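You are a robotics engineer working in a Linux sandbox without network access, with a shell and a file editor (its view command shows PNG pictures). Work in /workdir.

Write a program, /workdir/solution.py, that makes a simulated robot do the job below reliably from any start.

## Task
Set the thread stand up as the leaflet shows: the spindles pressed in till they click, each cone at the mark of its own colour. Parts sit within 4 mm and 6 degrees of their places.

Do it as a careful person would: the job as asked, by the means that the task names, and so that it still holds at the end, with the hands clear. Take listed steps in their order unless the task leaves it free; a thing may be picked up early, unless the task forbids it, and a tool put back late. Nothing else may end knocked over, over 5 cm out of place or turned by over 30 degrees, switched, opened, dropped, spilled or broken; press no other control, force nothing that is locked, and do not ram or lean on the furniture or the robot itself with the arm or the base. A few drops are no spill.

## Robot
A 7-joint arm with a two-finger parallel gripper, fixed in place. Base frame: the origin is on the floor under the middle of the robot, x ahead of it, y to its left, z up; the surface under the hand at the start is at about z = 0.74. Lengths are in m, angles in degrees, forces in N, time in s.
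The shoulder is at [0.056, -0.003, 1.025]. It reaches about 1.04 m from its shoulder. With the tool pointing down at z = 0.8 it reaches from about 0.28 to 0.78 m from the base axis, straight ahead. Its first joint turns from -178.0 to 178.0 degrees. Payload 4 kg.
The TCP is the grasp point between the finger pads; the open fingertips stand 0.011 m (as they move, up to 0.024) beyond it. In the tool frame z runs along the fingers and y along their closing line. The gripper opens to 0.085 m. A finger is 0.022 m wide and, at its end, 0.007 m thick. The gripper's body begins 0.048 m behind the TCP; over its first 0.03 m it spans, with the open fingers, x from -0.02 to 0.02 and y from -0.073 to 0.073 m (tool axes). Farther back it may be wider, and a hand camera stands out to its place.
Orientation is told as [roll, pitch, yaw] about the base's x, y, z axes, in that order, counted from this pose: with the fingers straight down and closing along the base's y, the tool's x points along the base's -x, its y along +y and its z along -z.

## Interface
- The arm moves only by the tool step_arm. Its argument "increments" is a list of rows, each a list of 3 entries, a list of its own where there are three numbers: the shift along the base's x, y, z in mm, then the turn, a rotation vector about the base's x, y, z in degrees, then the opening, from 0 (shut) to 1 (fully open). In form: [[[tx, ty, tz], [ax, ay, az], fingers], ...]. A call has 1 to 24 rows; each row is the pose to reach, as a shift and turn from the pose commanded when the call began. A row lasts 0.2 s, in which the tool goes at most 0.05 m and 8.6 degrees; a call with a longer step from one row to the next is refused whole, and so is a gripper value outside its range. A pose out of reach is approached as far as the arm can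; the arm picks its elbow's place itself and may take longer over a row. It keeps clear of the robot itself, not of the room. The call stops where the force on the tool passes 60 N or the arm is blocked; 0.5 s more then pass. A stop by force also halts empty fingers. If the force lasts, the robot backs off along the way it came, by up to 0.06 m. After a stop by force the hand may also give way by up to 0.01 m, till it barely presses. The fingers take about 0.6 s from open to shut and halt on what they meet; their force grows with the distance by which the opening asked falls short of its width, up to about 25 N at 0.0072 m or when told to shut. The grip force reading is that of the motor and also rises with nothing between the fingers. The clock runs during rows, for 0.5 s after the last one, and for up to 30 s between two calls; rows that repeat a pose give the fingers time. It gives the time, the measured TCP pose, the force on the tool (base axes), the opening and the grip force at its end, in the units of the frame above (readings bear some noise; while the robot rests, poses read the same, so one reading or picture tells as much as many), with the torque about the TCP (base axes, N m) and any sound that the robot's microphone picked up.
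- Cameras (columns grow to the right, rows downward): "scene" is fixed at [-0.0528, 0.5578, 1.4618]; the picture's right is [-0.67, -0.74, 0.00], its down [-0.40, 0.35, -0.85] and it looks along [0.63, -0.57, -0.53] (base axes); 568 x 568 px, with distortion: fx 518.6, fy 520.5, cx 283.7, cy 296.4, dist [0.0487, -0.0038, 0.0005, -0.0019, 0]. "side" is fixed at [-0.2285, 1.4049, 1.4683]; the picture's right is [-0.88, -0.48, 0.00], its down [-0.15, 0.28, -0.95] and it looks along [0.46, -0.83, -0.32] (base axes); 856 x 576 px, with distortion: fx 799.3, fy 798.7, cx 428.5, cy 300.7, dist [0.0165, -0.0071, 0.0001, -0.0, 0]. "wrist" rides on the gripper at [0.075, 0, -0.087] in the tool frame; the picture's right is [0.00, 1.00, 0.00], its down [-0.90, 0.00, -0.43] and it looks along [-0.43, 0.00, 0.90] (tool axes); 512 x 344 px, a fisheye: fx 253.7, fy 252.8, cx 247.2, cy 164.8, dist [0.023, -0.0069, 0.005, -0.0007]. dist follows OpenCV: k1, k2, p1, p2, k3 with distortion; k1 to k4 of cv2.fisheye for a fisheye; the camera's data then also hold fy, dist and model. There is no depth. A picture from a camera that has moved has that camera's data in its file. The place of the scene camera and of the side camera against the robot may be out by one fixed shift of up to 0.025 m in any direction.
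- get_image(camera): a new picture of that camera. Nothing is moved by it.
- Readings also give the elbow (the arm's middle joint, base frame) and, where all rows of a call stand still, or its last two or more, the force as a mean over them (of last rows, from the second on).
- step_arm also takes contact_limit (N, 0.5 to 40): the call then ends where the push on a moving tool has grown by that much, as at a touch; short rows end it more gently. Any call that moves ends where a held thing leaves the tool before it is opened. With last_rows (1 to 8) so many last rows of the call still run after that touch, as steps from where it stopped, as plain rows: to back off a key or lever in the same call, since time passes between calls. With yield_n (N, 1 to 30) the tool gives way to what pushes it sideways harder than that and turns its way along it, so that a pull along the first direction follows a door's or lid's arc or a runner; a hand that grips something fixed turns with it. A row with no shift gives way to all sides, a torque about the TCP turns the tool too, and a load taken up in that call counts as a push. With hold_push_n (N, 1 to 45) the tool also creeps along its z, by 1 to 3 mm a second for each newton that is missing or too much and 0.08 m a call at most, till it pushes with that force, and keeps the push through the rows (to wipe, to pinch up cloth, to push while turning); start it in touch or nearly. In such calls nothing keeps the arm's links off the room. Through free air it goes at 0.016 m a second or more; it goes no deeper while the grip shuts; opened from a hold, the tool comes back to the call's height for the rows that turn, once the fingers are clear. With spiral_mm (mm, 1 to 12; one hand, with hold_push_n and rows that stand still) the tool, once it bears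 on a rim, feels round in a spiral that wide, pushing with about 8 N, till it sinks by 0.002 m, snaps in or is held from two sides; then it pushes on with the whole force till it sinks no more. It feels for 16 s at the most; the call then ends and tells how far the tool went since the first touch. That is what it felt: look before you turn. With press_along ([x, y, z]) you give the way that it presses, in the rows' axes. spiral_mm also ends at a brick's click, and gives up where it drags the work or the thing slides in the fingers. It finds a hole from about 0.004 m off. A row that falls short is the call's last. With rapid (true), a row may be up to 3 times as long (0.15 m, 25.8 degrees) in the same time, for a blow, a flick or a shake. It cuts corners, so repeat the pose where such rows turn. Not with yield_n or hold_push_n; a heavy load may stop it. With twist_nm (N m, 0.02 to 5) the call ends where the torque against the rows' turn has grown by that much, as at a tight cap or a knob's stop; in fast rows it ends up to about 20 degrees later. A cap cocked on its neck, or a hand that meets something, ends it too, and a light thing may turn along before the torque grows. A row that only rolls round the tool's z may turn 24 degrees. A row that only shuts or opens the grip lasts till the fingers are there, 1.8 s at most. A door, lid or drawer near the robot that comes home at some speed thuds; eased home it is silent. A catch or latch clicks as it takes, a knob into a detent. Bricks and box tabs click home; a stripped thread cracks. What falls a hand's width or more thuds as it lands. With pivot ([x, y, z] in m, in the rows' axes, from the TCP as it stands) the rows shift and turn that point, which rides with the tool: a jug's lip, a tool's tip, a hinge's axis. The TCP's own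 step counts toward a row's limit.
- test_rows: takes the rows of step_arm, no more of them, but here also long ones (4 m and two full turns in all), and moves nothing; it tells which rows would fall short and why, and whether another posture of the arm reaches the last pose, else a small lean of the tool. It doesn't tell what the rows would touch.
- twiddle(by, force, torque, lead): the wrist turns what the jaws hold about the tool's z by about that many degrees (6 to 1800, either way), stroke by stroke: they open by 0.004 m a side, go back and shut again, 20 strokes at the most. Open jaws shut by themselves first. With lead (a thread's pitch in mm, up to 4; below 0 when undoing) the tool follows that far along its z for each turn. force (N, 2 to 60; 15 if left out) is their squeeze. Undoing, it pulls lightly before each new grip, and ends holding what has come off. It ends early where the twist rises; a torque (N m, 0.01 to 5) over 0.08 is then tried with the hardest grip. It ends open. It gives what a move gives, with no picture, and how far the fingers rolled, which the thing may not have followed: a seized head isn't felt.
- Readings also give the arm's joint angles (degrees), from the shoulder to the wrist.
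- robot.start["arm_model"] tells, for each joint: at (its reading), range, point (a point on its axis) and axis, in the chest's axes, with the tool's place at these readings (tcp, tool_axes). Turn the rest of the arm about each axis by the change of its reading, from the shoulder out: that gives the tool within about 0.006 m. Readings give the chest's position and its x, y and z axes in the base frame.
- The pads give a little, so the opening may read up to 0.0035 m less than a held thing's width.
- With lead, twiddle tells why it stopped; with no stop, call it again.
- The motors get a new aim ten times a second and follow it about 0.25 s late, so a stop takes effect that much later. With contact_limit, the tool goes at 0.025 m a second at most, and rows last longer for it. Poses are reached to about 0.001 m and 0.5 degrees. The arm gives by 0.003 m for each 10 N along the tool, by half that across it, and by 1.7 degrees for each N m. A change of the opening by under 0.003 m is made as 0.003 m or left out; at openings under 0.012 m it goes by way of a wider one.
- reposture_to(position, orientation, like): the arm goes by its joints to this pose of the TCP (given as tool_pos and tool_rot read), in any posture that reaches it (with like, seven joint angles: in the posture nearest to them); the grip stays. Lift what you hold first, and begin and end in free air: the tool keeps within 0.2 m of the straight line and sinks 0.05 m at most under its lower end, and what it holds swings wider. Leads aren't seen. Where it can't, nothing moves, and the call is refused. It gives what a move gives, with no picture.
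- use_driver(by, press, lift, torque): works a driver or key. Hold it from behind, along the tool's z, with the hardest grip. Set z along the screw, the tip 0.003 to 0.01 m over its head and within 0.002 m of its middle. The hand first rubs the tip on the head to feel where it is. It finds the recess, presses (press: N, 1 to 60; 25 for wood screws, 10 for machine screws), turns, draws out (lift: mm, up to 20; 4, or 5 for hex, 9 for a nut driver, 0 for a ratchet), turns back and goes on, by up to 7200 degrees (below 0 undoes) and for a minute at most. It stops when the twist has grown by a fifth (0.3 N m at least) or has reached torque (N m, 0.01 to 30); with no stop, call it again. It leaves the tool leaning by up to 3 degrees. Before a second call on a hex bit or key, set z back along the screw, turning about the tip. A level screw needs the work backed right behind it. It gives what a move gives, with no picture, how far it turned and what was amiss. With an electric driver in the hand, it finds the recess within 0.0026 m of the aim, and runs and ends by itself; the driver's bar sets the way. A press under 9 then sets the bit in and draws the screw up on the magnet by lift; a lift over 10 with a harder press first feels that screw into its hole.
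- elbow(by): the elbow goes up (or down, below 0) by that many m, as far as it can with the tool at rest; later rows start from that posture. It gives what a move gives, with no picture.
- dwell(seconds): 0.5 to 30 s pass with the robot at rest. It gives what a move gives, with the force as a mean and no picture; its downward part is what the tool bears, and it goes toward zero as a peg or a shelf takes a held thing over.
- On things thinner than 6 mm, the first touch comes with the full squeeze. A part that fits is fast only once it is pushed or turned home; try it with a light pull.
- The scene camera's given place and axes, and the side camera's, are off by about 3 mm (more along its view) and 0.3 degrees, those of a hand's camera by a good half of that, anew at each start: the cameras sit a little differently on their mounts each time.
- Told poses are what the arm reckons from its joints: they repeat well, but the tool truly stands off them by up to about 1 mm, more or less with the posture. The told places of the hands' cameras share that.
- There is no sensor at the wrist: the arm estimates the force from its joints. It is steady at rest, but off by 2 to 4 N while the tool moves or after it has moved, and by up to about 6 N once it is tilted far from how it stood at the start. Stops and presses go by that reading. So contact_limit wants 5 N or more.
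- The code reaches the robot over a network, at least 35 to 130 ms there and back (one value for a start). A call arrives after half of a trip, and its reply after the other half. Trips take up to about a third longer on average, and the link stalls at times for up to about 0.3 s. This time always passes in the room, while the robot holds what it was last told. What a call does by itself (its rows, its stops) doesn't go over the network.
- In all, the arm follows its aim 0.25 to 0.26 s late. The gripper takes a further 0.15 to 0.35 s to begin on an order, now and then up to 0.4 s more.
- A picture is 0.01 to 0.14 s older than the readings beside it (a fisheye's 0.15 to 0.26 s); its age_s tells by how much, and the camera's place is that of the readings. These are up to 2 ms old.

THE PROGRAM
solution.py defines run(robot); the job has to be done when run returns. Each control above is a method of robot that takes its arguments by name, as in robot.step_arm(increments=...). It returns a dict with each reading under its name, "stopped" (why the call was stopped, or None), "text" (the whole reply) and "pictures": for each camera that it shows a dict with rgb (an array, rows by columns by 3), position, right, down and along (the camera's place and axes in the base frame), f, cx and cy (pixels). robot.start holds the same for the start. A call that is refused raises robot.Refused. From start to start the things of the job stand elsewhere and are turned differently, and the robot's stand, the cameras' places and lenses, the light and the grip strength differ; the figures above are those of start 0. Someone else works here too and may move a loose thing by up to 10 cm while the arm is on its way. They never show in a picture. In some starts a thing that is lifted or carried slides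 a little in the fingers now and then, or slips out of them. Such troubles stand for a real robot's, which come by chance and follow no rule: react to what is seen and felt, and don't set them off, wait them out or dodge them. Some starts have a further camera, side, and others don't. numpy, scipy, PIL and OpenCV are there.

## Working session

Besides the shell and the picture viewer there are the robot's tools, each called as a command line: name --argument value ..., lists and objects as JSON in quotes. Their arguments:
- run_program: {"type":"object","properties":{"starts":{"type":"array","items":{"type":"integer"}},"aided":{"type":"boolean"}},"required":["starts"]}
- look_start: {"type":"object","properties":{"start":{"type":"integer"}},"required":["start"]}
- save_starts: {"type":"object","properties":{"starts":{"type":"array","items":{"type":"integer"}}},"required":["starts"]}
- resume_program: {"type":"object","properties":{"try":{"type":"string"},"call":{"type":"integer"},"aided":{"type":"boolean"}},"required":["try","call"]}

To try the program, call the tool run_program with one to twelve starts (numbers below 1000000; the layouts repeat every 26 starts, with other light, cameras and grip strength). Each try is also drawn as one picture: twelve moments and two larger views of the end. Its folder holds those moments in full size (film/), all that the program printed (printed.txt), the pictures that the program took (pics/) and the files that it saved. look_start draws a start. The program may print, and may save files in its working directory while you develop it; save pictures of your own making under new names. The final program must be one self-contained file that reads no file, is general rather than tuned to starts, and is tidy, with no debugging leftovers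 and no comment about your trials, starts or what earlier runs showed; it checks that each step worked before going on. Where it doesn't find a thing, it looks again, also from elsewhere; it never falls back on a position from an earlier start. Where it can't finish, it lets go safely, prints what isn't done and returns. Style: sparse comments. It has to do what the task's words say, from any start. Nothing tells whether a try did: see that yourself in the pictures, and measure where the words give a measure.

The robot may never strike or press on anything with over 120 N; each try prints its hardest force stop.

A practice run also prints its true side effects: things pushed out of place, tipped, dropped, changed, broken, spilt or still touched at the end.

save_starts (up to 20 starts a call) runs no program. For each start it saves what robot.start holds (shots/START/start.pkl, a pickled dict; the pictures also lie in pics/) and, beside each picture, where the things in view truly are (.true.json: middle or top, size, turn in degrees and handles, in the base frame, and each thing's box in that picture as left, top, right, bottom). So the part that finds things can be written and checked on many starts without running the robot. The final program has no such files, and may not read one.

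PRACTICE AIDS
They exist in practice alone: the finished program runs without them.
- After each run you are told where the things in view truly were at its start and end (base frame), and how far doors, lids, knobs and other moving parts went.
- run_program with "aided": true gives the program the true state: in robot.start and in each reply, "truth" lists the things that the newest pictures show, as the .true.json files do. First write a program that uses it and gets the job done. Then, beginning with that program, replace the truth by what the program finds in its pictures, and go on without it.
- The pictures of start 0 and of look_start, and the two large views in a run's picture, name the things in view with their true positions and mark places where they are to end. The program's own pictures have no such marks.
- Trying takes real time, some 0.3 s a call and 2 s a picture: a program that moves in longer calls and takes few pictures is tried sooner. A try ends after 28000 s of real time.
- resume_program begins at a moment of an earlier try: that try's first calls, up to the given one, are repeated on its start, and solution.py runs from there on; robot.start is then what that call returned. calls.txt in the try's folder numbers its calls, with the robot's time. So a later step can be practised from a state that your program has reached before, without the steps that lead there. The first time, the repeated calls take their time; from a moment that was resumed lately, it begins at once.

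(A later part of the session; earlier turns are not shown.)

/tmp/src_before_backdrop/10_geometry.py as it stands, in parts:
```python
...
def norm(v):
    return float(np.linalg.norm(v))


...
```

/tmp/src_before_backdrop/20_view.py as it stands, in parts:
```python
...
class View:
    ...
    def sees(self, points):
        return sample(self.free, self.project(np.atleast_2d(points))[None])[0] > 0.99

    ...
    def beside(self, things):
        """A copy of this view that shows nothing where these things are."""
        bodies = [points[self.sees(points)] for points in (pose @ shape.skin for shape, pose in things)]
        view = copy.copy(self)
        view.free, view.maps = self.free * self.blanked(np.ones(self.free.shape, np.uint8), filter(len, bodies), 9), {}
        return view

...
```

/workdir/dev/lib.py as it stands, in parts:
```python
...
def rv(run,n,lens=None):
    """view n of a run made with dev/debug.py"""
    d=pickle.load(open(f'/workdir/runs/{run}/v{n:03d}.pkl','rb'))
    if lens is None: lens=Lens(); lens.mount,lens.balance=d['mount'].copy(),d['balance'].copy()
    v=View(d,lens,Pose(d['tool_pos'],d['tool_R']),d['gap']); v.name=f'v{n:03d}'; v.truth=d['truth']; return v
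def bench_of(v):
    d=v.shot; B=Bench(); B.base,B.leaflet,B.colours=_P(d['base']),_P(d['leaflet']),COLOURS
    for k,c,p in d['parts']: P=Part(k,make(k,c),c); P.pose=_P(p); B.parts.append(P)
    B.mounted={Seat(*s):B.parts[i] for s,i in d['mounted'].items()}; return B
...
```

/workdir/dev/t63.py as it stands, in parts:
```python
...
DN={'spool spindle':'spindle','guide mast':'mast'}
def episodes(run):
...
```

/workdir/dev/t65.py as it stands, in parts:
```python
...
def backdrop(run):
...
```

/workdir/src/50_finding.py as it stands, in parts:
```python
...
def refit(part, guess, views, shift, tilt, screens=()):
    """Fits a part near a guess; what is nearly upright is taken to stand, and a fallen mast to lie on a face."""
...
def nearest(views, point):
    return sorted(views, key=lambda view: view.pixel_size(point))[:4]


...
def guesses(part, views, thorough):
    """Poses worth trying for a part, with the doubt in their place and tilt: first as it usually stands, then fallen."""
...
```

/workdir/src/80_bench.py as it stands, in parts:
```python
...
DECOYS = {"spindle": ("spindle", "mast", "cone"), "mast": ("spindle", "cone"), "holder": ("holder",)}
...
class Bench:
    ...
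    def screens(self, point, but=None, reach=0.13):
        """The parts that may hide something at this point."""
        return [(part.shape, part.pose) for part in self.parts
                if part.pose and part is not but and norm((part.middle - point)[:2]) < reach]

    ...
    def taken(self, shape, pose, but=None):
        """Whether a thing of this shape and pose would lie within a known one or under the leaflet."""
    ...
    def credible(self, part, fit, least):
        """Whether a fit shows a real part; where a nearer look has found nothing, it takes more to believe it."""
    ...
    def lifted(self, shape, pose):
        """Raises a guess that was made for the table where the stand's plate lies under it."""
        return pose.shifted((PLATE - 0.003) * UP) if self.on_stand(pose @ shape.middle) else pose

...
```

```bash
cd /workdir; grep -v '^      #\|^    pic' runs/027_start269/log.txt | cut -c1-190 | sed -n '14,120p'
```

```text
  detect spindle None
  detect spindle at 544.3,-437.7,787.4 tilt 0.2 ERR 0.3,-0.7,-5.6 truetilt 0
  detect spindle at 546.0,-367.0,788.1 tilt 0.0 ERR 1.0,-0.0,-4.9 truetilt 0
== search spindle call 38
  detect spindle at 542.4,-506.3,790.2 tilt 0.1 ERR 0.4,0.7,-2.8 truetilt 0
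== mount spindle ('spindle', 2) try 1 t 135.3 call 46
 plan spindle lean 15 h 0.08 at 546.0,-367.0,788.1 tilt 0.0 ERR 1.0,-0.0,-4.9 truetilt 0
  track spindle proof 0.38 by 0.36,0.42 len 168,201 at 545.2,-366.1,792.1 tilt 0.4 ERR 0.2,0.9,-0.9 truetilt 0 
  track spindle proof 0.39 by 0.36,0.38,0.41 len 169,202,295 at 545.0,-366.3,793.0 tilt 0.5 ERR -0.0,0.7,0.0 truetilt 0 
  load True sup 0.37 foot moved 0.5,0.6,0.4 at 544.8,-365.4,843.9 tilt 0.2 ERR -0.2,0.6,-0.1 truetilt 0 foot 544.9,-365.4,796.9
  load True sup 0.36 foot moved 0.5,0.6,0.6 at 664.1,1.5,830.7 tilt 0.0 ERR -0.9,0.5,-0.3 truetilt 0 foot 664.1,1.5,783.7
  base True 664.3,-97.9,738.6 0.20 sup 0.80 len 1064
  load True sup 0.24 foot moved 0.5,0.9,0.6 at 663.8,2.1,811.5 tilt 0.1 ERR -0.2,1.1,-0.5 truetilt 0 foot 663.7,2.1,764.5
  base True 664.2,-98.5,738.6 0.14 sup 0.70 len 1057,1063
 sink from entry 663.9,1.5,758.6
 sink True short 0.7
 done Seat(kind='spindle', slot=2) True clicked True
== mount spindle ('spindle', 1) try 1 t 170.0 call 68
 plan spindle lean 15 h 0.08 at 544.3,-437.7,787.4 tilt 0.2 ERR 0.3,-0.7,-5.6 truetilt 0
  track spindle proof 0.36 by 0.37,0.36 len 167,200 at 544.2,-436.3,790.9 tilt 0.4 ERR 0.2,0.7,-2.1 truetilt 0 
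  track spindle proof 0.38 by 0.36,0.35,0.47 len 167,201,296 at 543.8,-436.1,791.9 tilt 0.5 ERR -0.2,0.9,-1.1 truetilt 0 
  load True sup 0.32 foot moved 0.8,0.5,-0.1 at 543.1,-435.8,843.9 tilt 0.1 ERR -0.9,1.2,-1.1 truetilt 0 foot 543.0,-435.8,796.9
!! TEST DROP spindle 576.7,-384.4,875.4
  load False sup 0.32 foot moved 0.8,0.5,-0.1 at 576.8,-383.9,841.3 tilt 0.1 ERR -16.2,63.1,84.3 truetilt 98 foot 576.8,-383.8,794.3
!! SETBACK the spindle slipped from the fingers call 86
== search spindle call 87
  detect spindle at 591.2,-445.9,759.6 tilt 70.1 head -110 ERR -1.8,1.1,2.6 truetilt 98
== mount spindle ('spindle', 1) try 1 t 199.6 call 94
 plan spindle lean 15 h 0.08 at 542.4,-506.3,790.2 tilt 0.1 ERR 0.4,0.7,-2.8 truetilt 0
  track spindle proof 0.29 by 0.30,0.29 len 166,199 at 541.7,-505.2,792.9 tilt 0.0 ERR -0.3,1.8,-0.1 truetilt 0 
  track spindle proof 0.34 by 0.30,0.29,0.46 len 167,200,293 at 542.0,-505.5,792.2 tilt 0.3 ERR -0.0,1.5,-0.8 truetilt 0 
  load True sup 0.30 foot moved 0.3,0.5,0.2 at 542.2,-504.7,844.2 tilt 0.2 ERR -0.8,0.3,-0.8 truetilt 0 foot 542.3,-504.6,797.2
  load True sup 0.14 foot moved 0.1,1.0,0.0 at 664.8,-98.3,830.2 tilt 0.3 ERR -0.2,0.7,-0.8 truetilt 0 foot 664.6,-98.2,783.2
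  base True 664.8,-98.8,738.4 0.10 sup 0.82 len 1181
  load True sup 0.26 foot moved 0.4,0.8,0.1 at 664.6,-98.8,810.8 tilt 0.5 ERR -0.4,0.2,-1.2 truetilt 0 foot 664.2,-98.7,763.8
  base True 664.3,-98.8,738.7 0.10 sup 0.71 len 1179,1200
 sink from entry 664.3,-98.8,758.7
 sink True short 0.7
 done Seat(kind='spindle', slot=1) True clicked True
== mount spindle ('spindle', 0) try 2 t 253.3 call 118
 plan spindle lean 65 h 0.08 at 591.2,-445.9,759.6 tilt 70.1 head -110 ERR -1.8,1.1,2.6 truetilt 98
  go failed 618.2,-486.3,854.3 room 50
  track spindle proof 0.34 by 0.38,0.32 len 255,307 at 592.3,-446.9,757.5 tilt 82.1 head -101 ERR -0.7,0.1,0.5 truetilt 98 
 plan spindle lean -65 h 0.052 at 592.3,-446.9,757.5 tilt 82.1 head -101 ERR -0.7,0.1,0.5 truetilt 98
  track spindle proof 0.55 by 0.51,0.67 len 237,255 at 592.3,-444.4,755.1 tilt 94.8 head -99 ERR -0.7,2.6,-1.9 truetilt 98 
 plan spindle lean 80 h 0.068 at 592.3,-444.4,755.1 tilt 94.8 head -99 ERR -0.7,2.6,-1.9 truetilt 98
  go failed 623.2,-476.8,857.5 room 50
  track spindle proof 0.32 by 0.24,0.49 len 195,289 at 592.9,-446.2,755.4 tilt 97.7 head -98 ERR -0.1,0.8,-1.6 truetilt 98 
  track spindle proof 0.28 by 0.27,0.46,0.17 len 196,287,396 at 592.9,-446.0,755.5 tilt 97.4 head -98 ERR 0.9,1.0,-1.5 truetilt 98 
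!! SETBACK the fingers missed the spindle call 149
== mount spindle ('spindle', 0) try 3 t 335.4 call 150
 plan spindle lean 85 h 0.068 at 592.9,-446.0,755.5 tilt 97.4 head -98 ERR 0.9,1.0,-1.5 truetilt 98
  go failed 624.7,-476.8,855.6 room 50
  track spindle proof 0.31 by 0.39,0.29 len 218,289 at 592.6,-447.0,751.2 tilt 90.0 head -100 ERR 8.6,-2.0,-5.8 truetilt 98 
 plan spindle lean 115 h 0.036 at 592.6,-447.0,751.2 tilt 90.0 head -100 ERR 8.6,-2.0,-5.8 truetilt 98
  track spindle proof 0.44 by 0.44,0.45 len 197,198 at 584.3,-444.0,754.9 tilt 100.7 head -100 ERR 0.3,1.0,-2.1 truetilt 98 
 plan spindle lean -65 h 0.052 at 584.3,-444.0,754.9 tilt 100.7 head -100 ERR 0.3,1.0,-2.1 truetilt 98
  track spindle proof 0.63 by 0.71,0.60 len 231,224 at 586.9,-438.1,753.9 tilt 97.7 head -101 ERR 2.9,6.9,-3.1 truetilt 98 
 plan spindle lean -125 h 0.036 at 586.9,-438.1,753.9 tilt 97.7 head -101 ERR 2.9,6.9,-3.1 truetilt 98
  track spindle proof 0.32 by 0.37,0.29 len 243,220 at 583.6,-444.2,755.9 tilt 100.0 head -102 ERR -0.4,0.8,-1.1 truetilt 98 
  track spindle proof 0.20 by 0.21,0.38,0.04 len 256,235,367 at 585.2,-444.8,757.5 tilt 98.9 head -99 ERR -1.8,3.2,0.5 truetilt 98 LOST
!! SETBACK the spindle is not where it was seen call 178
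== search spindle call 179
  go failed 583.6,-444.2,950.0 room 50
  detect spindle at 611.2,-364.3,748.8 tilt 90.2 head 82 ERR 24.2,83.7,-8.2 truetilt 98
== mount spindle ('spindle', 0) try 4 t 403.9 call 186
 plan spindle lean 50 h 0.08 at 611.2,-364.3,748.8 tilt 90.2 head 82 ERR 24.2,83.7,-8.2 truetilt 98
  track spindle proof 0.35 by 0.50,0.32 len 89,213 at 609.9,-365.1,746.5 tilt 85.5 head 82 ERR 22.9,82.9,-10.5 truetilt 98 
!! SETBACK the spindle is not where it was seen call 191
== search spindle call 192
  detect spindle None
  base True 663.6,-97.8,738.7 0.16 sup 0.45 len 320,479,576,607,538,140
  detect spindle at 591.0,-445.8,752.4 tilt 105.1 head -97 ERR 4.0,2.2,-4.6 truetilt 98
== mount spindle ('spindle', 0) try 5 t 476.9 call 211
!! SETBACK the spindle cannot be gripped where it is call 212
== search spindle call 212
  go failed 591.0,-445.8,950.0 room 50
  detect spindle None
  base True 663.6,-98.1,739.2 0.10 sup 0.46 len 321,480,577,607,538,141
  detect spindle at 577.8,-499.1,746.8 tilt 88.5 head 74 ERR -9.2,-51.1,-10.2 truetilt 98
== mount spindle ('spindle', 0) try 6 t 556.1 call 232
 plan spindle lean 90 h 0.08 at 577.8,-499.1,746.8 tilt 88.5 head 74 ERR -9.2,-51.1,-10.2 truetilt 98
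  track spindle proof 0.13 by 0.17,0.12 len 273,299 at 579.0,-498.1,750.4 tilt 87.7 head 83 ERR -8.0,-50.1,-6.6 truetilt 98 LOST
!! SETBACK the spindle is not where it was seen call 238
== search spindle call 239
  go failed 577.8,-499.1,950.0 room 50
  detect spindle None
  base True 663.9,-97.4,738.8 0.12 sup 0.49 len 326,480,575,603,537,138
  detect spindle None
  go failed 480.0,-550.0,950.0 room 50
  detect spindle None
  go failed 589.6,-574.9,942.8 room 50
  go failed 680.0,-550.0,950.0 room 50
  go failed 629.5,-530.0,942.8 room 50
  go failed 669.3,-485.1,942.8 room 25
  detect spindle None
  detect spindle None
  go failed 680.0,-350.0,950.0 room 4
  detect spindle None
  detect spindle None
  detect spindle at 574.5,-386.4,758.2 tilt 62.9 head 134 ERR -12.5,61.6,1.2 truetilt 98
== mount spindle ('spindle', 0) try 7 t 829.9 call 296
 plan spindle lean 30 h 0.08 at 574.5,-386.4,758.2 tilt 62.9 head 134 ERR -12.5,61.6,1.2 truetilt 98
  track spindle proof 0.04 by 0.03,0.05 len 180,153 at 578.0,-384.8,753.8 tilt 62.1 head 135 ERR -9.0,63.2,-3.2 truetilt 98 LOST
!! SETBACK the spindle is not where it was seen call 302
== search spindle call 303
  detect spindle None
```

```bash
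cd /workdir && for s in 262 265 274 277 280 281; do echo "--- $s"; grep -A9 '^ drag' runs/027_start$s/log.txt | cut -c1-170 | grep -v pic; grep -A60 '^ drag' runs/027_start$s/log.txt | grep -m3 'detect'| cut -c1-150; done
```

```text
--- 262
 drag 419.2,307.8,793.3 45.0,0.0,0.0
      #381 t615 step 353.6,305.2,943.0 r 0,-15,60 F -1,0,-0 gap 0.0    
      #382 t619 repo 522.1,459.1,979.7 r 18,-46,22 F -1,0,1 gap 0.0    dq 1
      #383 t623 repo 419.1,308.0,833.1 r 0,0,0 F -0,0,0 gap 0.0    dq 1
      #384 t626 step 419.9,307.9,792.3 r 0,0,0 F -2,0,1 gap 0.0 {'contact_limit': 6}  stopped in row 3: the force on the tool changed by as much as was aske 
      #385 t627 step 420.4,309.2,792.1 r 0,0,0 F -2,-1,1 gap 0.0 {'contact_limit': 6}  stopped in row 2: the force on the tool changed by as much as was aske 
      #386 t630 step 465.6,310.9,788.4 r 0,0,0 F -2,2,4 gap 0.0 {'hold_push_n': 6, 'press_along': [0, 0, -1]}   
!! SETBACK the holder cannot be gripped where it is call 386
      #387 t631 step 465.4,308.8,826.1 r 0,0,0 F -1,1,-1 gap 0.0    
== search holder call 387
  detect holder at 452.5,301.0,752.7 tilt 94.7 head 144 ERR -0.5,0.0,-0.3 truetilt 95
--- 265
 drag 531.3,-73.0,793.8 0.0,45.0,0.0
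      #492 t890 step 488.0,-24.5,942.4 r 0,-15,11 F 1,-3,1 gap 0.0    
      #493 t894 repo 724.5,-65.9,1010.1 r 18,-49,-30 F 4,-2,-1 gap 0.0    dq 3
      #494 t898 repo 531.6,-73.5,873.3 r 0,-0,-49 F 1,-1,-0 gap 0.0    dq 2
      #495 t900 step 530.9,-72.5,833.6 r 0,-0,-49 F 1,-1,1 gap 0.0    
      #496 t902 step 530.9,-72.5,792.0 r 0,-0,-49 F 0,0,1 gap 0.0 {'contact_limit': 6}  stopped in row 3: the force on the tool changed by as much as was aske 
      #497 t906 step 531.1,-27.6,783.9 r 0,-0,-49 F 1,-1,1 gap 0.0 {'hold_push_n': 6, 'press_along': [0, 0, -1]}   
!! SETBACK the holder cannot be gripped where it is call 497
      #498 t907 step 530.8,-27.8,823.5 r 0,-0,-49 F 0,-0,0 gap 0.0    
== search holder call 498
  detect holder at 529.3,-54.6,760.4 tilt 156.0 head -178 ERR -2.7,0.4,7.4 truetilt 95
  detect holder at 532.1,-54.5,755.4 tilt 96.5 head -177 ERR 0.1,0.5,2.4 truetilt 95
--- 274
 drag 578.9,295.0,796.9 45.0,0.0,0.0
      #416 t718 step 510.7,302.5,943.2 r 0,-15,49 F -1,1,-1 gap 0.0    
      #417 t721 repo 631.0,463.2,1029.4 r 13,-49,37 F 0,1,-3 gap 0.0    dq 1
      #418 t723 repo 758.9,423.2,1071.5 r 25,-61,0 F -2,2,-3 gap 0.0    dq 1
      #419 t726 repo 758.0,310.5,968.2 r 12,-42,-14 F -1,2,-4 gap 0.0    dq 1
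      #420 t728 repo 578.8,295.6,876.6 r 0,0,-10 F -1,1,-2 gap 0.0    dq 1
      #421 t729 step 579.0,295.0,836.7 r 0,-0,-10 F -0,2,-2 gap 0.0    
      #422 t732 step 578.8,295.1,796.7 r 0,-0,-10 F -4,2,-1 gap 0.0 {'contact_limit': 6}  stopped in row 3: the force on the tool changed by as much as was aske 
      #423 t733 step 578.7,295.0,796.6 r 0,-0,-10 F -4,2,-1 gap 0.0 {'contact_limit': 6}  stopped in row 2: the force on the tool changed by as much as was aske 
      #424 t736 step 624.0,295.1,776.6 r 0,-0,-10 F -2,1,-2 gap 0.0 {'hold_push_n': 6, 'press_along': [0, 0, -1]}   
  detect holder at 586.7,291.4,757.6 tilt 95.4 head 68 ERR 1.7,0.4,-1.4 truetilt 95
--- 277
 drag 820.1,181.3,791.1 -11.6,43.5,0.0
      #401 t658 step 767.2,211.3,942.4 r -0,-15,33 F -1,2,0 gap 0.0    
      #402 t660 repo 782.3,203.3,916.1 r -10,-10,71 F -1,-1,-0 gap 0.0    dq 1
      #403 t663 repo 796.5,196.5,887.9 r -14,0,108 F -0,2,-2 gap 0.0    dq 0
      #404 t666 repo 809.5,188.2,859.9 r -10,10,145 F -2,1,-0 gap 0.0    dq 1
      #405 t668 repo 820.5,181.9,830.8 r -0,15,-177 F -1,2,-0 gap 0.0    dq 2
      #406 t671 step 820.3,181.5,791.0 r -0,15,-177 F 1,0,2 gap 0.0 {'contact_limit': 6}  stopped in row 3: the force on the tool changed by as much as was aske 
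      #407 t672 step 820.7,181.6,790.9 r -0,15,-177 F 1,0,2 gap 0.0 {'contact_limit': 6}  stopped in row 2: the force on the tool changed by as much as was aske 
      #408 t675 step 808.7,225.6,773.7 r -0,15,-177 F -0,1,1 gap 0.0 {'hold_push_n': 6, 'press_along': [0, 0, -1]}   
!! SETBACK the holder cannot be gripped where it is call 408
  detect holder at 828.8,194.7,750.1 tilt 96.5 head -147 ERR 0.8,3.7,-2.9 truetilt 95
--- 280
 drag 763.9,2.1,814.9 -31.8,-31.8,0.0
      #470 t756 step 711.9,43.5,943.3 r 0,-15,20 F -1,-1,-1 gap 0.0    
      #471 t759 repo 722.5,39.8,934.9 r -8,-10,59 F -0,-1,-1 gap 0.0    dq 1
      #472 t762 repo 732.9,36.1,924.6 r -11,-3,96 F -0,-1,-1 gap 0.0    dq 0
      #473 t764 repo 741.4,30.7,914.6 r -9,3,134 F 1,-2,-2 gap 0.0    dq 1
      #474 t767 repo 749.8,27.3,903.5 r -4,6,171 F -1,-0,-0 gap 0.0    dq 1
      #475 t769 repo 755.4,20.1,891.9 r 1,6,-151 F -0,-2,-0 gap 0.0    dq 0
      #476 t772 repo 759.3,14.6,880.3 r 3,3,-114 F 0,-2,-1 gap 0.0    dq 3
      #477 t774 repo 762.9,7.1,867.1 r 2,1,-77 F 1,-1,-1 gap 0.0    dq 2
      #478 t777 repo 763.9,2.1,854.1 r 0,-0,-40 F -3,-2,-0 gap 0.0    dq 1
--
 drag 765.0,1.7,813.8 -31.8,-31.8,0.0
      #494 t824 step 712.5,43.7,943.0 r -0,-15,20 F 0,-1,-1 gap 0.0    
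      #495 t826 repo 578.8,34.3,943.5 r -0,-15,20 F -0,-1,-1 gap 0.0    dq 1
      #496 t829 repo 754.9,51.6,1044.3 r -2,-50,12 F 0,-1,-2 gap 0.0    dq 2
      #497 t832 repo 802.9,-66.9,1092.5 r -1,-61,-15 F -0,0,-3 gap 0.0    dq 1
      #498 t834 repo 713.1,-128.7,1008.3 r -3,-41,-38 F 1,-1,-1 gap 0.0    dq 0
      #499 t837 repo 580.3,1.1,933.6 r -0,0,-40 F 0,-2,-1 gap 0.0    dq 1
      #500 t840 repo 765.4,2.0,853.4 r -0,0,-40 F -1,-0,-1 gap 0.0    dq 1
      #501 t843 step 765.0,1.9,810.5 r -0,0,-40 F -1,-1,2 gap 0.0 {'contact_limit': 6}   
      #502 t846 step 732.9,-30.4,798.6 r 0,0,-40 F 1,-1,2 gap 0.0 {'hold_push_n': 6, 'press_along': [0, 0, -1]}   
--
 drag 755.5,-6.2,809.8 -22.5,39.0,0.0
      #518 t886 step 714.0,42.8,942.6 r 0,-15,20 F -0,-2,0 gap 0.0    
      #519 t888 step 713.7,42.6,980.0 r 0,-15,20 F 1,-1,-1 gap 0.0    
      #520 t890 repo 578.7,34.4,980.0 r -0,-15,20 F -1,0,-0 gap 0.0    dq 1
      #521 t892 repo 768.3,60.3,1102.1 r -2,-55,14 F 1,-0,-2 gap 0.0    dq 1
      #522 t895 repo 818.6,-71.6,1166.6 r 3,-68,-20 F 2,-0,-3 gap 0.0    dq 2
      #523 t898 repo 722.7,-141.9,1065.9 r 0,-45,-42 F -0,-0,-2 gap 0.0    dq 1
      #524 t900 repo 580.2,-4.3,979.9 r -0,-0,-40 F 0,-2,-1 gap 0.0    dq 0
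      #525 t903 repo 755.2,-6.5,849.6 r -0,-0,-40 F -1,1,0 gap 0.0    dq 0
      #526 t906 step 756.5,-6.5,810.6 r 0,-0,-40 F -2,-1,0 gap 0.0 {'contact_limit': 6}  stopped in row 3: the force on the tool changed by as much as was aske 
  detect pink cone at 765.0,1.7,763.2 tilt 97.5 head -84 ERR 0.0,0.7,1.2 truetilt 95
  detect pink cone at 755.5,-6.2,760.0 tilt 94.0 head -83 ERR 0.5,1.8,-2.0 truetilt 95
  detect pink cone at 733.2,29.8,764.5 tilt 89.7 head -88 ERR -0.8,1.8,2.5 truetilt 95
--- 281
 drag 455.6,362.3,793.3 45.0,0.0,0.0
      #431 t732 step 390.0,358.9,942.8 r -0,-15,63 F 1,-1,0 gap 0.0    
      #432 t736 repo 572.9,524.5,1002.5 r 20,-52,22 F 3,-1,-1 gap 0.0    dq 3
      #433 t739 repo 602.9,430.8,914.0 r 11,-37,5 F 2,-2,0 gap 0.0    dq 1
      #434 t741 repo 456.2,362.2,833.1 r -0,0,3 F 2,0,1 gap 0.0    dq 1
      #435 t744 step 455.8,362.8,792.7 r -0,0,3 F 1,-1,2 gap 0.0 {'contact_limit': 6}  stopped in row 3: the force on the tool changed by as much as was aske 
      #436 t745 step 455.6,363.0,792.7 r -0,0,3 F 2,-1,2 gap 0.0 {'contact_limit': 6}  stopped in row 2: the force on the tool changed by as much as was aske 
      #437 t748 step 502.1,363.9,798.1 r -0,-0,3 F -0,-0,6 gap 0.0 {'hold_push_n': 6, 'press_along': [0, 0, -1]}   
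!! SETBACK the holder cannot be gripped where it is call 437
      #438 t750 step 500.8,363.1,835.4 r -0,0,3 F 1,-1,-0 gap 0.0    
  detect holder at 480.9,361.9,752.3 tilt 95.3 head 175 ERR 1.9,0.9,-0.7 truetilt 95
```

```bash
cd /workdir && sed -n '/try 2 t 253.3/,/== search/p' runs/027_start269/log.txt | cut -c1-150 | grep -v 'track\|plan' | head -70; cat dev/show.py
```

```text
== mount spindle ('spindle', 0) try 2 t 253.3 call 118
      #119 t254 step 662.5,-100.3,875.7 r 0,-16,20 F -2,1,1 gap 29.7    
  go failed 618.2,-486.3,854.3 room 50
      #120 t264 step 662.8,-100.4,921.4 r 0,-16,20 F -2,0,1 gap 29.7    
      #121 t268 repo 657.6,-194.5,922.4 r -13,-6,79 F -1,1,2 gap 29.7    dq 0
      #122 t272 repo 637.0,-288.5,922.5 r -11,7,136 F -1,2,1 gap 29.7    dq 1
      #123 t276 repo 598.3,-379.9,922.3 r 1,12,-164 F 1,1,1 gap 29.7    dq 1
      #124 t280 repo 542.3,-463.9,921.4 r 9,5,-106 F -2,0,2 gap 29.7    dq 3
      #125 t282 step 542.6,-464.2,841.6 r 9,5,-106 F 0,1,1 gap 29.7    
    pic v036 #126
      #127 t283 step 579.7,-475.0,822.3 r 9,5,-106 F -1,2,1 gap 29.7    
    pic v037 #128
      #129 t289 repo 570.8,-469.6,825.7 r 1,12,-149 F -2,0,1 gap 29.7    dq 1
      #130 t291 repo 562.1,-463.6,829.9 r -11,9,167 F 0,1,2 gap 29.7    dq 1
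      #131 t294 repo 554.6,-457.8,836.3 r -16,-3,125 F -1,1,1 gap 29.7    dq 1
      #132 t297 repo 548.4,-451.0,844.2 r -10,-17,84 F 0,1,2 gap 29.7    dq 1
    pic v038 #133
      #134 t298 step 587.2,-457.3,825.8 r -10,-17,84 F 0,1,1 gap 29.7    
    pic v039 #135
  go failed 623.2,-476.8,857.5 room 50
      #136 t310 repo 576.3,-461.5,830.9 r -19,-5,128 F -1,1,2 gap 29.7    dq 1
      #137 t313 repo 566.3,-462.8,835.1 r -16,10,171 F -1,1,1 gap 29.7    dq 1
      #138 t316 repo 555.5,-464.2,839.7 r -4,18,-144 F -1,1,1 gap 29.7    dq 1
      #139 t319 repo 545.6,-464.3,843.3 r 10,15,-97 F -0,1,1 gap 29.7    dq 3
    pic v040 #140
      #141 t320 step 583.9,-470.0,824.9 r 10,15,-97 F -1,1,1 gap 29.7    
    pic v041 #142
      #143 t321 step 585.1,-473.0,824.5 r 10,18,-96 F -1,0,0 gap 29.7    
      #144 t324 step 585.2,-472.9,774.9 r 10,18,-96 F -2,2,7 gap 30.0 {'contact_limit': 8}   
      #145 t325 step 585.3,-472.9,774.8 r 10,18,-96 F -4,3,12 gap 30.0 {'contact_limit': 8}   
      #146 t326 step 585.3,-472.9,774.8 r 10,18,-96 F -4,3,10 gap 30.0    
    pic v042 #147
      #148 t332 step 585.7,-474.0,774.1 r 11,17,-96 F -3,1,9 gap 17.5    
      #149 t334 step 586.4,-473.7,774.9 r 11,18,-96 F 1,2,3 gap 29.7    
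!! SETBACK the fingers missed the spindle call 149
      #150 t335 step 585.4,-473.0,807.4 r 10,17,-96 F -1,1,2 gap 30.0    
== mount spindle ('spindle', 0) try 3 t 335.4 call 150
      #151 t336 step 585.4,-473.2,807.8 r 10,17,-96 F -2,1,2 gap 30.0    
  go failed 624.7,-476.8,855.6 room 50
      #152 t345 repo 547.2,-464.1,842.1 r 10,12,-97 F 1,-0,2 gap 30.0    dq 0
    pic v043 #153
      #154 t346 step 586.1,-470.6,823.7 r 10,12,-97 F -1,1,2 gap 30.0    
    pic v044 #155
      #156 t352 repo 557.3,-418.5,848.6 r 0,-25,-100 F -1,1,3 gap 30.0    dq 0
    pic v045 #157
      #158 t353 step 596.4,-425.3,824.0 r 0,-25,-100 F -1,-0,2 gap 30.0    
    pic v046 #159
      #160 t363 step 595.9,-426.0,904.0 r 0,-25,-100 F 0,2,1 gap 30.0    
      #161 t367 repo 535.5,-414.8,847.4 r -10,1,169 F 0,2,1 gap 30.0    dq 1
      #162 t371 repo 536.2,-451.2,904.1 r -35,-32,95 F -1,1,0 gap 30.0    dq 1
      #163 t373 step 536.7,-450.5,826.4 r -35,-32,94 F -1,0,0 gap 30.0    
    pic v047 #164
      #165 t374 step 570.2,-460.3,821.0 r -35,-32,94 F -1,1,1 gap 30.0    
    pic v048 #166
      #167 t380 step 570.1,-460.9,901.2 r -35,-32,94 F -1,2,2 gap 30.0    
      #168 t383 repo 513.3,-447.2,835.0 r -4,0,63 F 0,1,2 gap 30.0    dq 1
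      #169 t386 repo 548.8,-406.8,901.4 r -22,25,66 F -1,1,1 gap 30.0    dq 1
      #170 t387 step 549.1,-407.4,835.0 r -22,25,66 F -1,-0,1 gap 30.0    
    pic v049 #171
      #172 t388 step 585.1,-416.5,823.0 r -22,25,66 F 0,-0,2 gap 30.0    
    pic v050 #173
      #174 t389 step 581.4,-423.7,825.8 r -22,23,66 F -1,0,2 gap 30.0    
      #175 t392 step 584.4,-422.6,780.2 r -22,23,66 F 1,1,4 gap 30.0 {'contact_limit': 8}  stopped in row 3: the force on the tool changed by as much 
      #176 t394 step 584.3,-424.6,779.4 r -22,23,66 F 2,1,4 gap 30.0 {'contact_limit': 8}  stopped in row 2: the force on the tool changed by as much 
      #177 t394 step 584.0,-424.5,780.4 r -22,23,66 F 1,1,2 gap 30.0    
    pic v051 #178
!! SETBACK the spindle is not where it was seen call 178
      #179 t396 step 583.8,-424.7,820.3 r -22,23,66 F -1,2,2 gap 30.0    
== search spindle call 179
# show.py run scale ncols n1 n2 ... ; n<0: without overlay
from lib import *
run,sc,nc=sys.argv[1],float(sys.argv[2]),int(sys.argv[3]); ims=[]
for n in map(int,sys.argv[4:]):
    v=rv(run,abs(n)); ims.append(draw(v,items_of(v) if n>0 else [],sc))
grid(ims,nc)
```

```bash
cd /workdir/dev && python3 show.py 027_start269 1.5 2 -39 -41 -42 -46
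```

```text
(no output)
```

View /workdir/v/a.png

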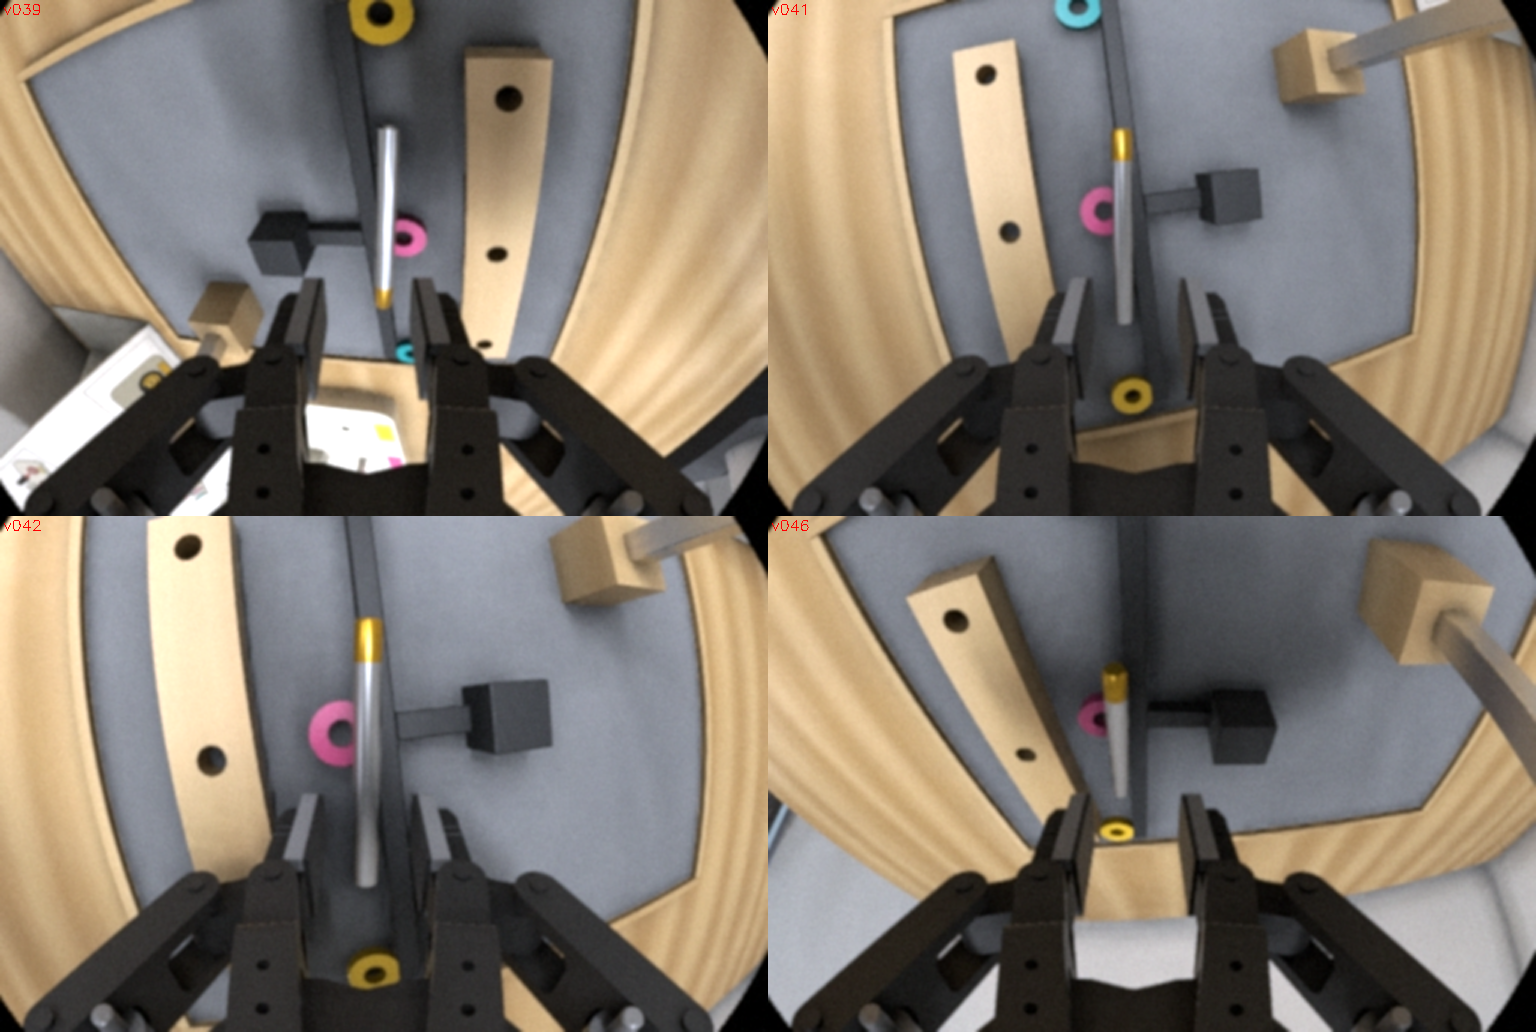

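```bash
cd /workdir && cat > dev/t67.py <<'E'
exec(open('/workdir/dev/t65.py').read().split("def one")[0])
exec(open('/workdir/dev/t63.py').read().split("def one")[0].split("from multiprocessing import Pool")[1])
def one(a):
    run,kind,ns=a; V=[rv(run,n) for n in ns]; B=bench_of(V[0]); B.backdrop=backdrop(run)[0]; p=[p for p in B.parts if not p.pose and p.kind==kind][0]
    T=[t for v in V for t in v.truth if DN.get(t['name'])==kind and t.get('tilt',0)>45]
    if not T: return f'{ns} unseen'
    c=np.array(T[-1]['centre']); known=[(q.shape,q.pose) for q in B.parts if q.pose and q.kind in DECOYS[kind]]; shown=[v.beside(known) for v in V]
    G=[(B.lifted(p.shape,pose),*d) for pose,*d in guesses(p,shown,True)]; near=[g for g in G if norm((g[0]@p.shape.middle-c)[:2])<0.02]
    s=f'{ns} dist {min(norm(v.eye.p-c) for v in V):.2f} guesses {len(G)} near {len(near)} taken {sum(B.taken(p.shape,g[0]) for g in near)}'
    F=[refit(p,g[0],nearest([v for v in shown if v.sees(c)[0]],c),*g[1:],B.screens(c)) for g in near]
    for f,g in sorted(zip(F,near),key=lambda x:-x[0].proof)[:3]:
        m=f.pose@p.shape.middle
        s+=f'\n    proof {f.proof:.2f} {f.by_view} err {(m-c)*1e3} tilt {f.pose.tilt:.0f} gtaken {B.taken(p.shape,g[0])} taken {B.taken(p.shape,f.pose)} cred {B.credible(p,f,.25)} back {refit(p,f.pose,nearest(B.backdrop,m),.003,1.5).proof:.2f}'
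    return s
if __name__=='__main__':
    E=list(episodes(sys.argv[1]))[1:int(sys.argv[2])]
    with Pool(2) as P:
        for s in P.imap(one,E): print(s,flush=True)
E
timeout 560 python3 dev/t67.py 027_start269 14
```

```text
Traceback (most recent call last):
  File "/workdir/dev/t67.py", line 16, in <module>
    E=list(episodes(sys.argv[1]))[1:int(sys.argv[2])]
      ~~~~^^^^^^^^^^^^^^^^^^^^^^^
  File "<string>", line 7, in episodes
NameError: name 're' is not defined. Did you mean: 'rv'? Or did you forget to import 're'?
```

```bash
cd /workdir && sed -i '1a import re' dev/t67.py && timeout 560 python3 dev/t67.py 027_start269 14
```

```text
(27, 28, 29) dist 0.31 guesses 216 near 9 taken 3
    proof 0.29 [0.36 0.09 0.31] err [ 2.44 -0.62 -7.42] tilt 94 gtaken True taken True cred False back 0.00
    proof 0.27 [0.29 0.29 0.19] err [-1.77  1.1   2.57] tilt 70 gtaken False taken False cred True back 0.00
    proof 0.27 [0.38 0.27 0.18] err [-0.9  -0.47  1.14] tilt 76 gtaken False taken False cred True back 0.00
(52, 53, 54) dist 0.29 guesses 270 near 6 taken 2
    proof 0.31 [0.31 0.33 0.27] err [ 3.15  3.55 -3.71] tilt 75 gtaken False taken False cred True back 0.00
    proof 0.30 [0.4  0.29 0.26] err [ 3.8   0.63 -6.14] tilt 87 gtaken True taken False cred True back 0.00
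    proof 0.29 [0.38 0.28 0.26] err [ 3.92  0.09 -6.65] tilt 90 gtaken True taken False cred True back 0.00
(57, 58, 59) dist 0.30 guesses 216 near 9 taken 2
    proof 0.35 [0.34 0.34 0.37] err [ 0.14  0.22 -1.53] tilt 96 gtaken False taken False cred True back 0.00
    proof 0.34 [0.32 0.34 0.36] err [ 0.45 -0.11 -2.37] tilt 94 gtaken True taken False cred True back 0.00
    proof 0.31 [0.38 0.24 0.31] err [-0.47  0.72 -0.2 ] tilt 99 gtaken False taken False cred True back 0.00
(60, 61, 62, 63, 64, 65) dist 0.50 guesses 324 near 9 taken 3
    proof 0.45 [0.49 0.45 0.46 0.29] err [ 3.99  2.24 -4.57] tilt 105 gtaken False taken False cred True back 0.00
    proof 0.44 [0.47 0.38 0.47 0.34] err [ 2.22  1.79 -2.75] tilt 100 gtaken False taken False cred True back 0.00
    proof 0.44 [0.47 0.39 0.48 0.27] err [ 4.13 -0.43 -5.97] tilt 88 gtaken True taken False cred True back 0.00
(66, 67, 68) dist 0.29 guesses 162 near 6 taken 2
    proof 0.36 [0.42 0.37 0.27] err [ 4.66 -1.24 -9.78] tilt 92 gtaken True taken True cred False back 0.00
    proof 0.34 [0.24 0.39 0.35] err [ 2.32 -0.87 -5.46] tilt 72 gtaken False taken False cred True back 0.00
    proof 0.25 [0.42 0.11 0.25] err [0.35 3.98 3.44] tilt 66 gtaken False taken False cred True back 0.00
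(69, 70, 71, 72, 73, 74) dist 0.50 guesses 270 near 9 taken 3
    proof 0.42 [0.29 0.46 0.48 0.31] err [ 4.02  0.47 -5.43] tilt 104 gtaken False taken False cred True back 0.00
    proof 0.41 [0.29 0.48 0.45 0.27] err [ 5.18 -1.78 -7.81] tilt 98 gtaken True taken False cred True back 0.00
    proof 0.38 [0.26 0.47 0.39 0.36] err [ 2.5  -5.66 -6.41] tilt 91 gtaken True taken False cred True back 0.00
(77, 78, 79) dist 0.28 guesses 270 near 6 taken 2
    proof 0.37 [0.07 0.42 0.5 ] err [-4.85  1.29  5.8 ] tilt 88 gtaken False taken False cred True back 0.00
    proof 0.35 [0.05 0.41 0.45] err [-4.24  8.05  8.48] tilt 101 gtaken False taken False cred True back 0.00
    proof 0.33 [0.02 0.39 0.41] err [-3.55 11.44  9.39] tilt 98 gtaken False taken False cred True back 0.00
(80, 81, 82, 83, 84, 85) dist 0.50 guesses 324 near 9 taken 3
    proof 0.38 [0.35 0.41 0.29 0.39] err [-5.67  0.2   6.92] tilt 71 gtaken False taken False cred True back 0.00
    proof 0.36 [0.22 0.38 0.41 0.38] err [ 2.32  1.77 -2.72] tilt 101 gtaken False taken False cred True back 0.00
    proof 0.36 [0.35 0.36 0.33 0.41] err [-7.24  1.67  9.21] tilt 64 gtaken False taken False cred True back 0.00
(86, 87, 88) dist 0.31 guesses 270 near 6 taken 2
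    proof 0.33 [0.35 0.43 0.15] err [ 4.7  12.02 -2.4 ] tilt 80 gtaken False taken False cred True back 0.00
    proof 0.33 [0.41 0.34 0.18] err [ 6.1  10.56 -4.69] tilt 88 gtaken True taken False cred True back 0.00
    proof 0.29 [0.37 0.29 0.18] err [ 4.81 10.12 -3.38] tilt 104 gtaken False taken False cred True back 0.00
(89, 90, 91) dist 0.21 guesses 162 near 6 taken 2
    proof 0.40 [0.11 0.53 0.43] err [  8.4    9.92 -12.47] tilt 102 gtaken True taken True cred False back 0.00
    proof 0.36 [0.28 0.53 0.34] err [ 4.15  6.3  -6.74] tilt 87 gtaken True taken True cred False back 0.00
    proof 0.33 [0.29 0.57 0.23] err [ 3.64  8.03 -4.62] tilt 81 gtaken False taken True cred False back 0.00
(92, 93, 94) dist 0.35 guesses 324 near 9 taken 3
    proof 0.32 [0.35 0.34 0.23] err [ 0.42 -0.4  -2.98] tilt 93 gtaken True taken False cred True back 0.00
    proof 0.30 [0.32 0.33 0.19] err [-0.37  1.59 -1.32] tilt 101 gtaken False taken False cred True back 0.00
    proof 0.29 [0.32 0.33 0.15] err [-1.36  2.28  0.02] tilt 99 gtaken False taken False cred True back 0.00
(95, 96, 97) dist 0.27 guesses 270 near 6 taken 2
    proof 0.29 [0.44 0.26 0.25] err [  4.05  -2.5  -13.35] tilt 90 gtaken True taken True cred False back 0.00
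    proof 0.26 [0.33 0.28 0.13] err [ 1.68 -4.95 -6.53] tilt 73 gtaken False taken False cred False back 0.00
    proof 0.26 [0.41 0.19 0.23] err [  4.32   2.14 -11.02] tilt 109 gtaken False taken False cred False back 0.00
(98, 99, 100) dist 0.42 guesses 216 near 9 taken 3
    proof 0.30 [0.33 0.12 0.39] err [ 6.42  1.29 -2.9 ] tilt 99 gtaken False taken False cred True back 0.00
    proof 0.26 [0.22 0.24 0.4 ] err [ 11.91   2.78 -12.85] tilt 91 gtaken True taken True cred False back 0.00
    proof 0.19 [0.07 0.21 0.29] err [-5.8  12.03  6.5 ] tilt 76 gtaken False taken False cred False back 0.00
```

```bash
cd /workdir && for s in 268 274; do echo "--- $s"; sed -n '/TEST DROP spindle/,/== mount pad/p' runs/027_start$s/log.txt | grep -v '^      #\|^    pic' | cut -c1-170 | head -42; done
```

```text
--- 268
!! TEST DROP spindle 608.9,-177.6,871.2
  load True sup 0.43 foot moved 0.0,0.0,0.0 at 609.1,-177.2,807.1 tilt 0.9 ERR 0.1,0.8,0.1 truetilt 1 foot 608.3,-177.1,760.1
  load True sup 0.04 foot moved 0.0,0.0,0.0 at 614.6,-47.5,806.0 tilt 0.3 ERR 6.6,12.5,0.0 truetilt 18 foot 614.4,-47.4,759.0
  base True 613.7,-147.7,740.2 -0.11 sup 0.78 len 1067
  load True sup 0.16 foot moved 0.0,0.0,0.0 at 612.7,-48.7,809.7 tilt 0.5 ERR 7.7,9.3,0.7 truetilt 16 foot 612.3,-48.8,762.7
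  base True 614.0,-148.5,740.1 -0.10 sup 0.60 len 1065,1076
 sink from entry 614.2,-48.5,760.1
 sink False short 7.4
  load True sup 0.27 foot moved 5.0,-1.9,2.0 at 611.1,-51.4,829.4 tilt 2.2 ERR 15.1,6.6,-7.6 truetilt 27 foot 609.8,-52.6,782.4
  base True 613.4,-149.7,739.9 -0.11 sup 0.81 len 1043
  load True sup 0.30 foot moved 7.0,-2.4,1.0 at 611.5,-50.6,813.9 tilt 1.3 ERR 14.5,6.4,-6.1 truetilt 25 foot 610.6,-51.0,766.9
  base True 613.5,-149.5,740.0 -0.07 sup 0.80 len 1034,1030
 sink from entry 613.7,-49.5,760.0
 sink True short 1.1
  base True 613.7,-149.4,740.0 -0.06 sup 0.74 len 909,809
  track spindle proof 0.13 by 0.22,0.10 len 179,148 at 613.2,-51.7,792.7 tilt 2.8 ERR -15.8,-5.7,27.7 truetilt 90 LOST
  track spindle proof 0.11 by 0.30,0.04 len 148,128 at 629.6,-45.5,790.1 tilt 6.5 ERR 0.6,0.5,25.1 truetilt 90 LOST
  base True 613.7,-148.8,739.7 -0.09 sup 0.71 len 812,722
  track spindle proof 0.04 by 0.09,0.02 len 144,131 at 614.2,-48.5,792.1 tilt 0.1 ERR -14.8,-2.5,27.1 truetilt 90 LOST
  track spindle proof 0.07 by 0.14,0.05 len 144,125 at 626.5,-42.6,793.2 tilt 6.6 ERR -2.5,3.4,28.2 truetilt 90 LOST
!! SETBACK the spindle at the teal mark does not sit right call 73
== search spindle call 74
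  detect spindle at 630.4,-46.1,761.4 tilt 89.6 head 20 ERR 1.4,-0.1,-3.6 truetilt 90
== mount spindle ('spindle', 0) try 2 t 185.3 call 81
!! SETBACK the spindle cannot be gripped where it is call 82
== search spindle call 83
  detect spindle at 630.0,-46.4,763.0 tilt 89.4 head 21 ERR 1.0,-0.4,-2.0 truetilt 90
== mount spindle ('spindle', 0) try 3 t 220.6 call 90
!! SETBACK the spindle cannot be gripped where it is call 91
== search spindle call 92
  detect spindle at 629.5,-46.0,764.3 tilt 90.3 head 20 ERR 0.5,0.0,-0.7 truetilt 90
== mount spindle ('spindle', 0) try 4 t 259.6 call 99
 plan spindle lean -65 h 0.052 at 629.5,-46.0,764.3 tilt 90.3 head 20 ERR 0.5,0.0,-0.7 truetilt 90
  go failed 658.1,-78.1,862.1 room 50
  track spindle proof 0.44 by 0.53,0.41 len 231,245 at 629.4,-44.6,765.7 tilt 89.9 head 20 ERR 0.4,1.4,0.7 truetilt 90 
  track spindle proof 0.49 by 0.52,0.41,0.51 len 231,246,253 at 629.4,-44.4,765.9 tilt 89.7 head 20 ERR 0.4,1.6,0.9 truetilt 90 
  load True sup 0.30 foot moved -0.5,-1.3,0.0 at 627.6,-43.6,813.6 tilt 90.8 head 20 ERR -0.4,2.4,1.6 truetilt 90 foot 583.5,-59.9,814.2
  load True sup 0.21 foot moved -0.5,-1.3,0.0 at 613.4,-248.6,831.7 tilt 0.3 ERR 2.4,1.4,0.7 truetilt 1 foot 613.2,-248.5,784.7
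  base True 613.7,-148.8,739.7 -0.09 sup 0.67 len 173
  load True sup 0.26 foot moved -0.3,-0.2,0.2 at 611.9,-248.8,813.1 tilt 0.8 ERR 0.9,1.2,1.1 truetilt 1 foot 612.2,-249.4,766.2
  base True 613.7,-148.8,739.7 -0.09 sup 0.69 len 153,212
 sink from entry 613.5,-248.8,759.7
--- 274
!! TEST DROP spindle 618.8,-8.9,866.7
  load True sup 0.35 foot moved 0.0,0.0,0.0 at 619.2,-9.7,804.0 tilt 0.9 ERR 2.2,-0.7,-3.0 truetilt 0 foot 618.6,-10.2,757.0
  load True sup 0.45 foot moved 7.2,-2.5,0.3 at 613.4,95.8,799.0 tilt 4.6 ERR 6.4,3.8,-7.0 truetilt 13 foot 611.5,92.6,752.1
  base True 615.3,2.0,737.9 0.01 sup 0.80 len 879
  load True sup 0.42 foot moved 6.1,-1.6,-5.3 at 614.2,102.3,816.3 tilt 0.8 ERR 7.2,3.3,-0.7 truetilt 9 foot 613.5,102.6,769.3
  base True 615.5,2.0,738.0 -0.00 sup 0.55 len 876,835
 sink from entry 615.5,102.0,758.0
 sink False short 10.2
  load True sup 0.35 foot moved 10.8,0.1,-7.2 at 612.2,100.9,830.3 tilt 2.7 ERR 7.2,4.9,-4.7 truetilt 18 foot 610.1,100.0,783.3
  base True 615.8,-0.1,738.1 0.06 sup 0.81 len 783
  load True sup 0.37 foot moved 11.0,0.1,-7.3 at 615.2,99.5,811.4 tilt 0.4 ERR 8.2,4.5,-4.6 truetilt 16 foot 615.0,99.2,764.4
  base True 616.0,-0.3,738.4 0.05 sup 0.77 len 776,826
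 sink from entry 615.9,99.7,758.4
 sink True short 2.3
  base True 615.9,-0.6,738.2 0.03 sup 0.75 len 749,654
  track spindle proof 0.03 by 0.03,0.03 len 195,165 at 615.7,99.1,791.3 tilt 0.0 ERR 3.7,-39.9,27.3 truetilt 90 LOST
  track spindle proof 0.09 by 0.26,0.02 len 199,163 at 603.0,117.3,791.8 tilt 0.5 ERR -9.0,-21.7,27.8 truetilt 90 LOST
  base True 616.2,-0.2,738.1 0.05 sup 0.80 len 656,573
  track spindle proof 0.03 by 0.03,0.03 len 166,150 at 616.2,99.6,790.9 tilt 0.1 ERR 4.2,-39.4,26.9 truetilt 90 LOST
  track spindle proof 0.01 by 0.01,0.01 len 171,152 at 620.3,108.3,793.0 tilt 0.2 ERR 8.3,-30.7,29.0 truetilt 90 LOST
!! SETBACK the spindle at the teal mark does not sit right call 82
== search spindle call 83
  detect spindle at 612.3,139.6,762.6 tilt 89.5 head 48 ERR 0.3,0.6,-1.4 truetilt 90
== mount spindle ('spindle', 0) try 2 t 210.4 call 90
 plan spindle lean 65 h 0.068 at 612.3,139.6,762.6 tilt 89.5 head 48 ERR 0.3,0.6,-1.4 truetilt 90
  track spindle proof 0.62 by 0.71,0.60 len 172,273 at 611.7,139.5,763.7 tilt 92.1 head 47 ERR -0.3,0.5,-0.3 truetilt 90 
  track spindle proof 0.57 by 0.64,0.58,0.50 len 172,271,375 at 611.8,139.5,762.9 tilt 92.4 head 47 ERR -0.2,0.5,-1.1 truetilt 90 
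  load True sup 0.54 foot moved -0.1,-1.3,-0.9 at 612.2,139.7,813.1 tilt 92.3 head 47 ERR 1.2,-0.3,-1.9 truetilt 90 foot 580.4,105.1,815.0
  load True sup 0.35 foot moved -0.5,-1.1,0.1 at 616.8,-100.8,829.8 tilt 0.6 ERR 0.8,-0.8,-1.2 truetilt 3 foot 617.2,-100.4,782.8
  base True 615.5,-1.1,738.1 0.30 sup 0.58 len 948
  load True sup 0.41 foot moved -0.7,-1.2,-0.3 at 615.8,-100.9,811.3 tilt 0.2 ERR 0.8,-0.9,-0.7 truetilt 2 foot 615.6,-100.9,764.3
  base True 615.1,-1.1,738.4 0.22 sup 0.53 len 956,1191
 sink from entry 615.5,-101.1,758.4
 sink True short -3.5
 done Seat(kind='spindle', slot=0) True clicked True
== mount spindle ('spindle', 2) try 1 t 285.6 call 118
 plan spindle lean 15 h 0.08 at 526.9,-364.1,790.4 tilt 0.1 ERR 1.9,-1.1,-2.6 truetilt 0
  track spindle proof 0.37 by 0.35,0.42 len 167,202 at 526.5,-363.9,791.5 tilt 0.4 ERR 1.5,-0.9,-1.5 truetilt 0 
  track spindle proof 0.41 by 0.35,0.39,0.49 len 167,202,299 at 526.6,-364.3,791.9 tilt 0.4 ERR 1.6,-1.3,-1.1 truetilt 0 
  load True sup 0.24 foot moved 0.9,-0.9,0.0 at 526.1,-364.4,843.5 tilt 0.4 ERR 1.1,-1.4,-1.5 truetilt 1 foot 525.8,-364.3,796.5
  load True sup 0.40 foot moved 1.1,-0.9,0.5 at 614.9,99.1,830.0 tilt 0.2 ERR 1.9,0.1,-2.0 truetilt 1 foot 614.8,99.0,783.0
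  base True 615.9,-0.2,738.5 0.05 sup 0.85 len 951
```

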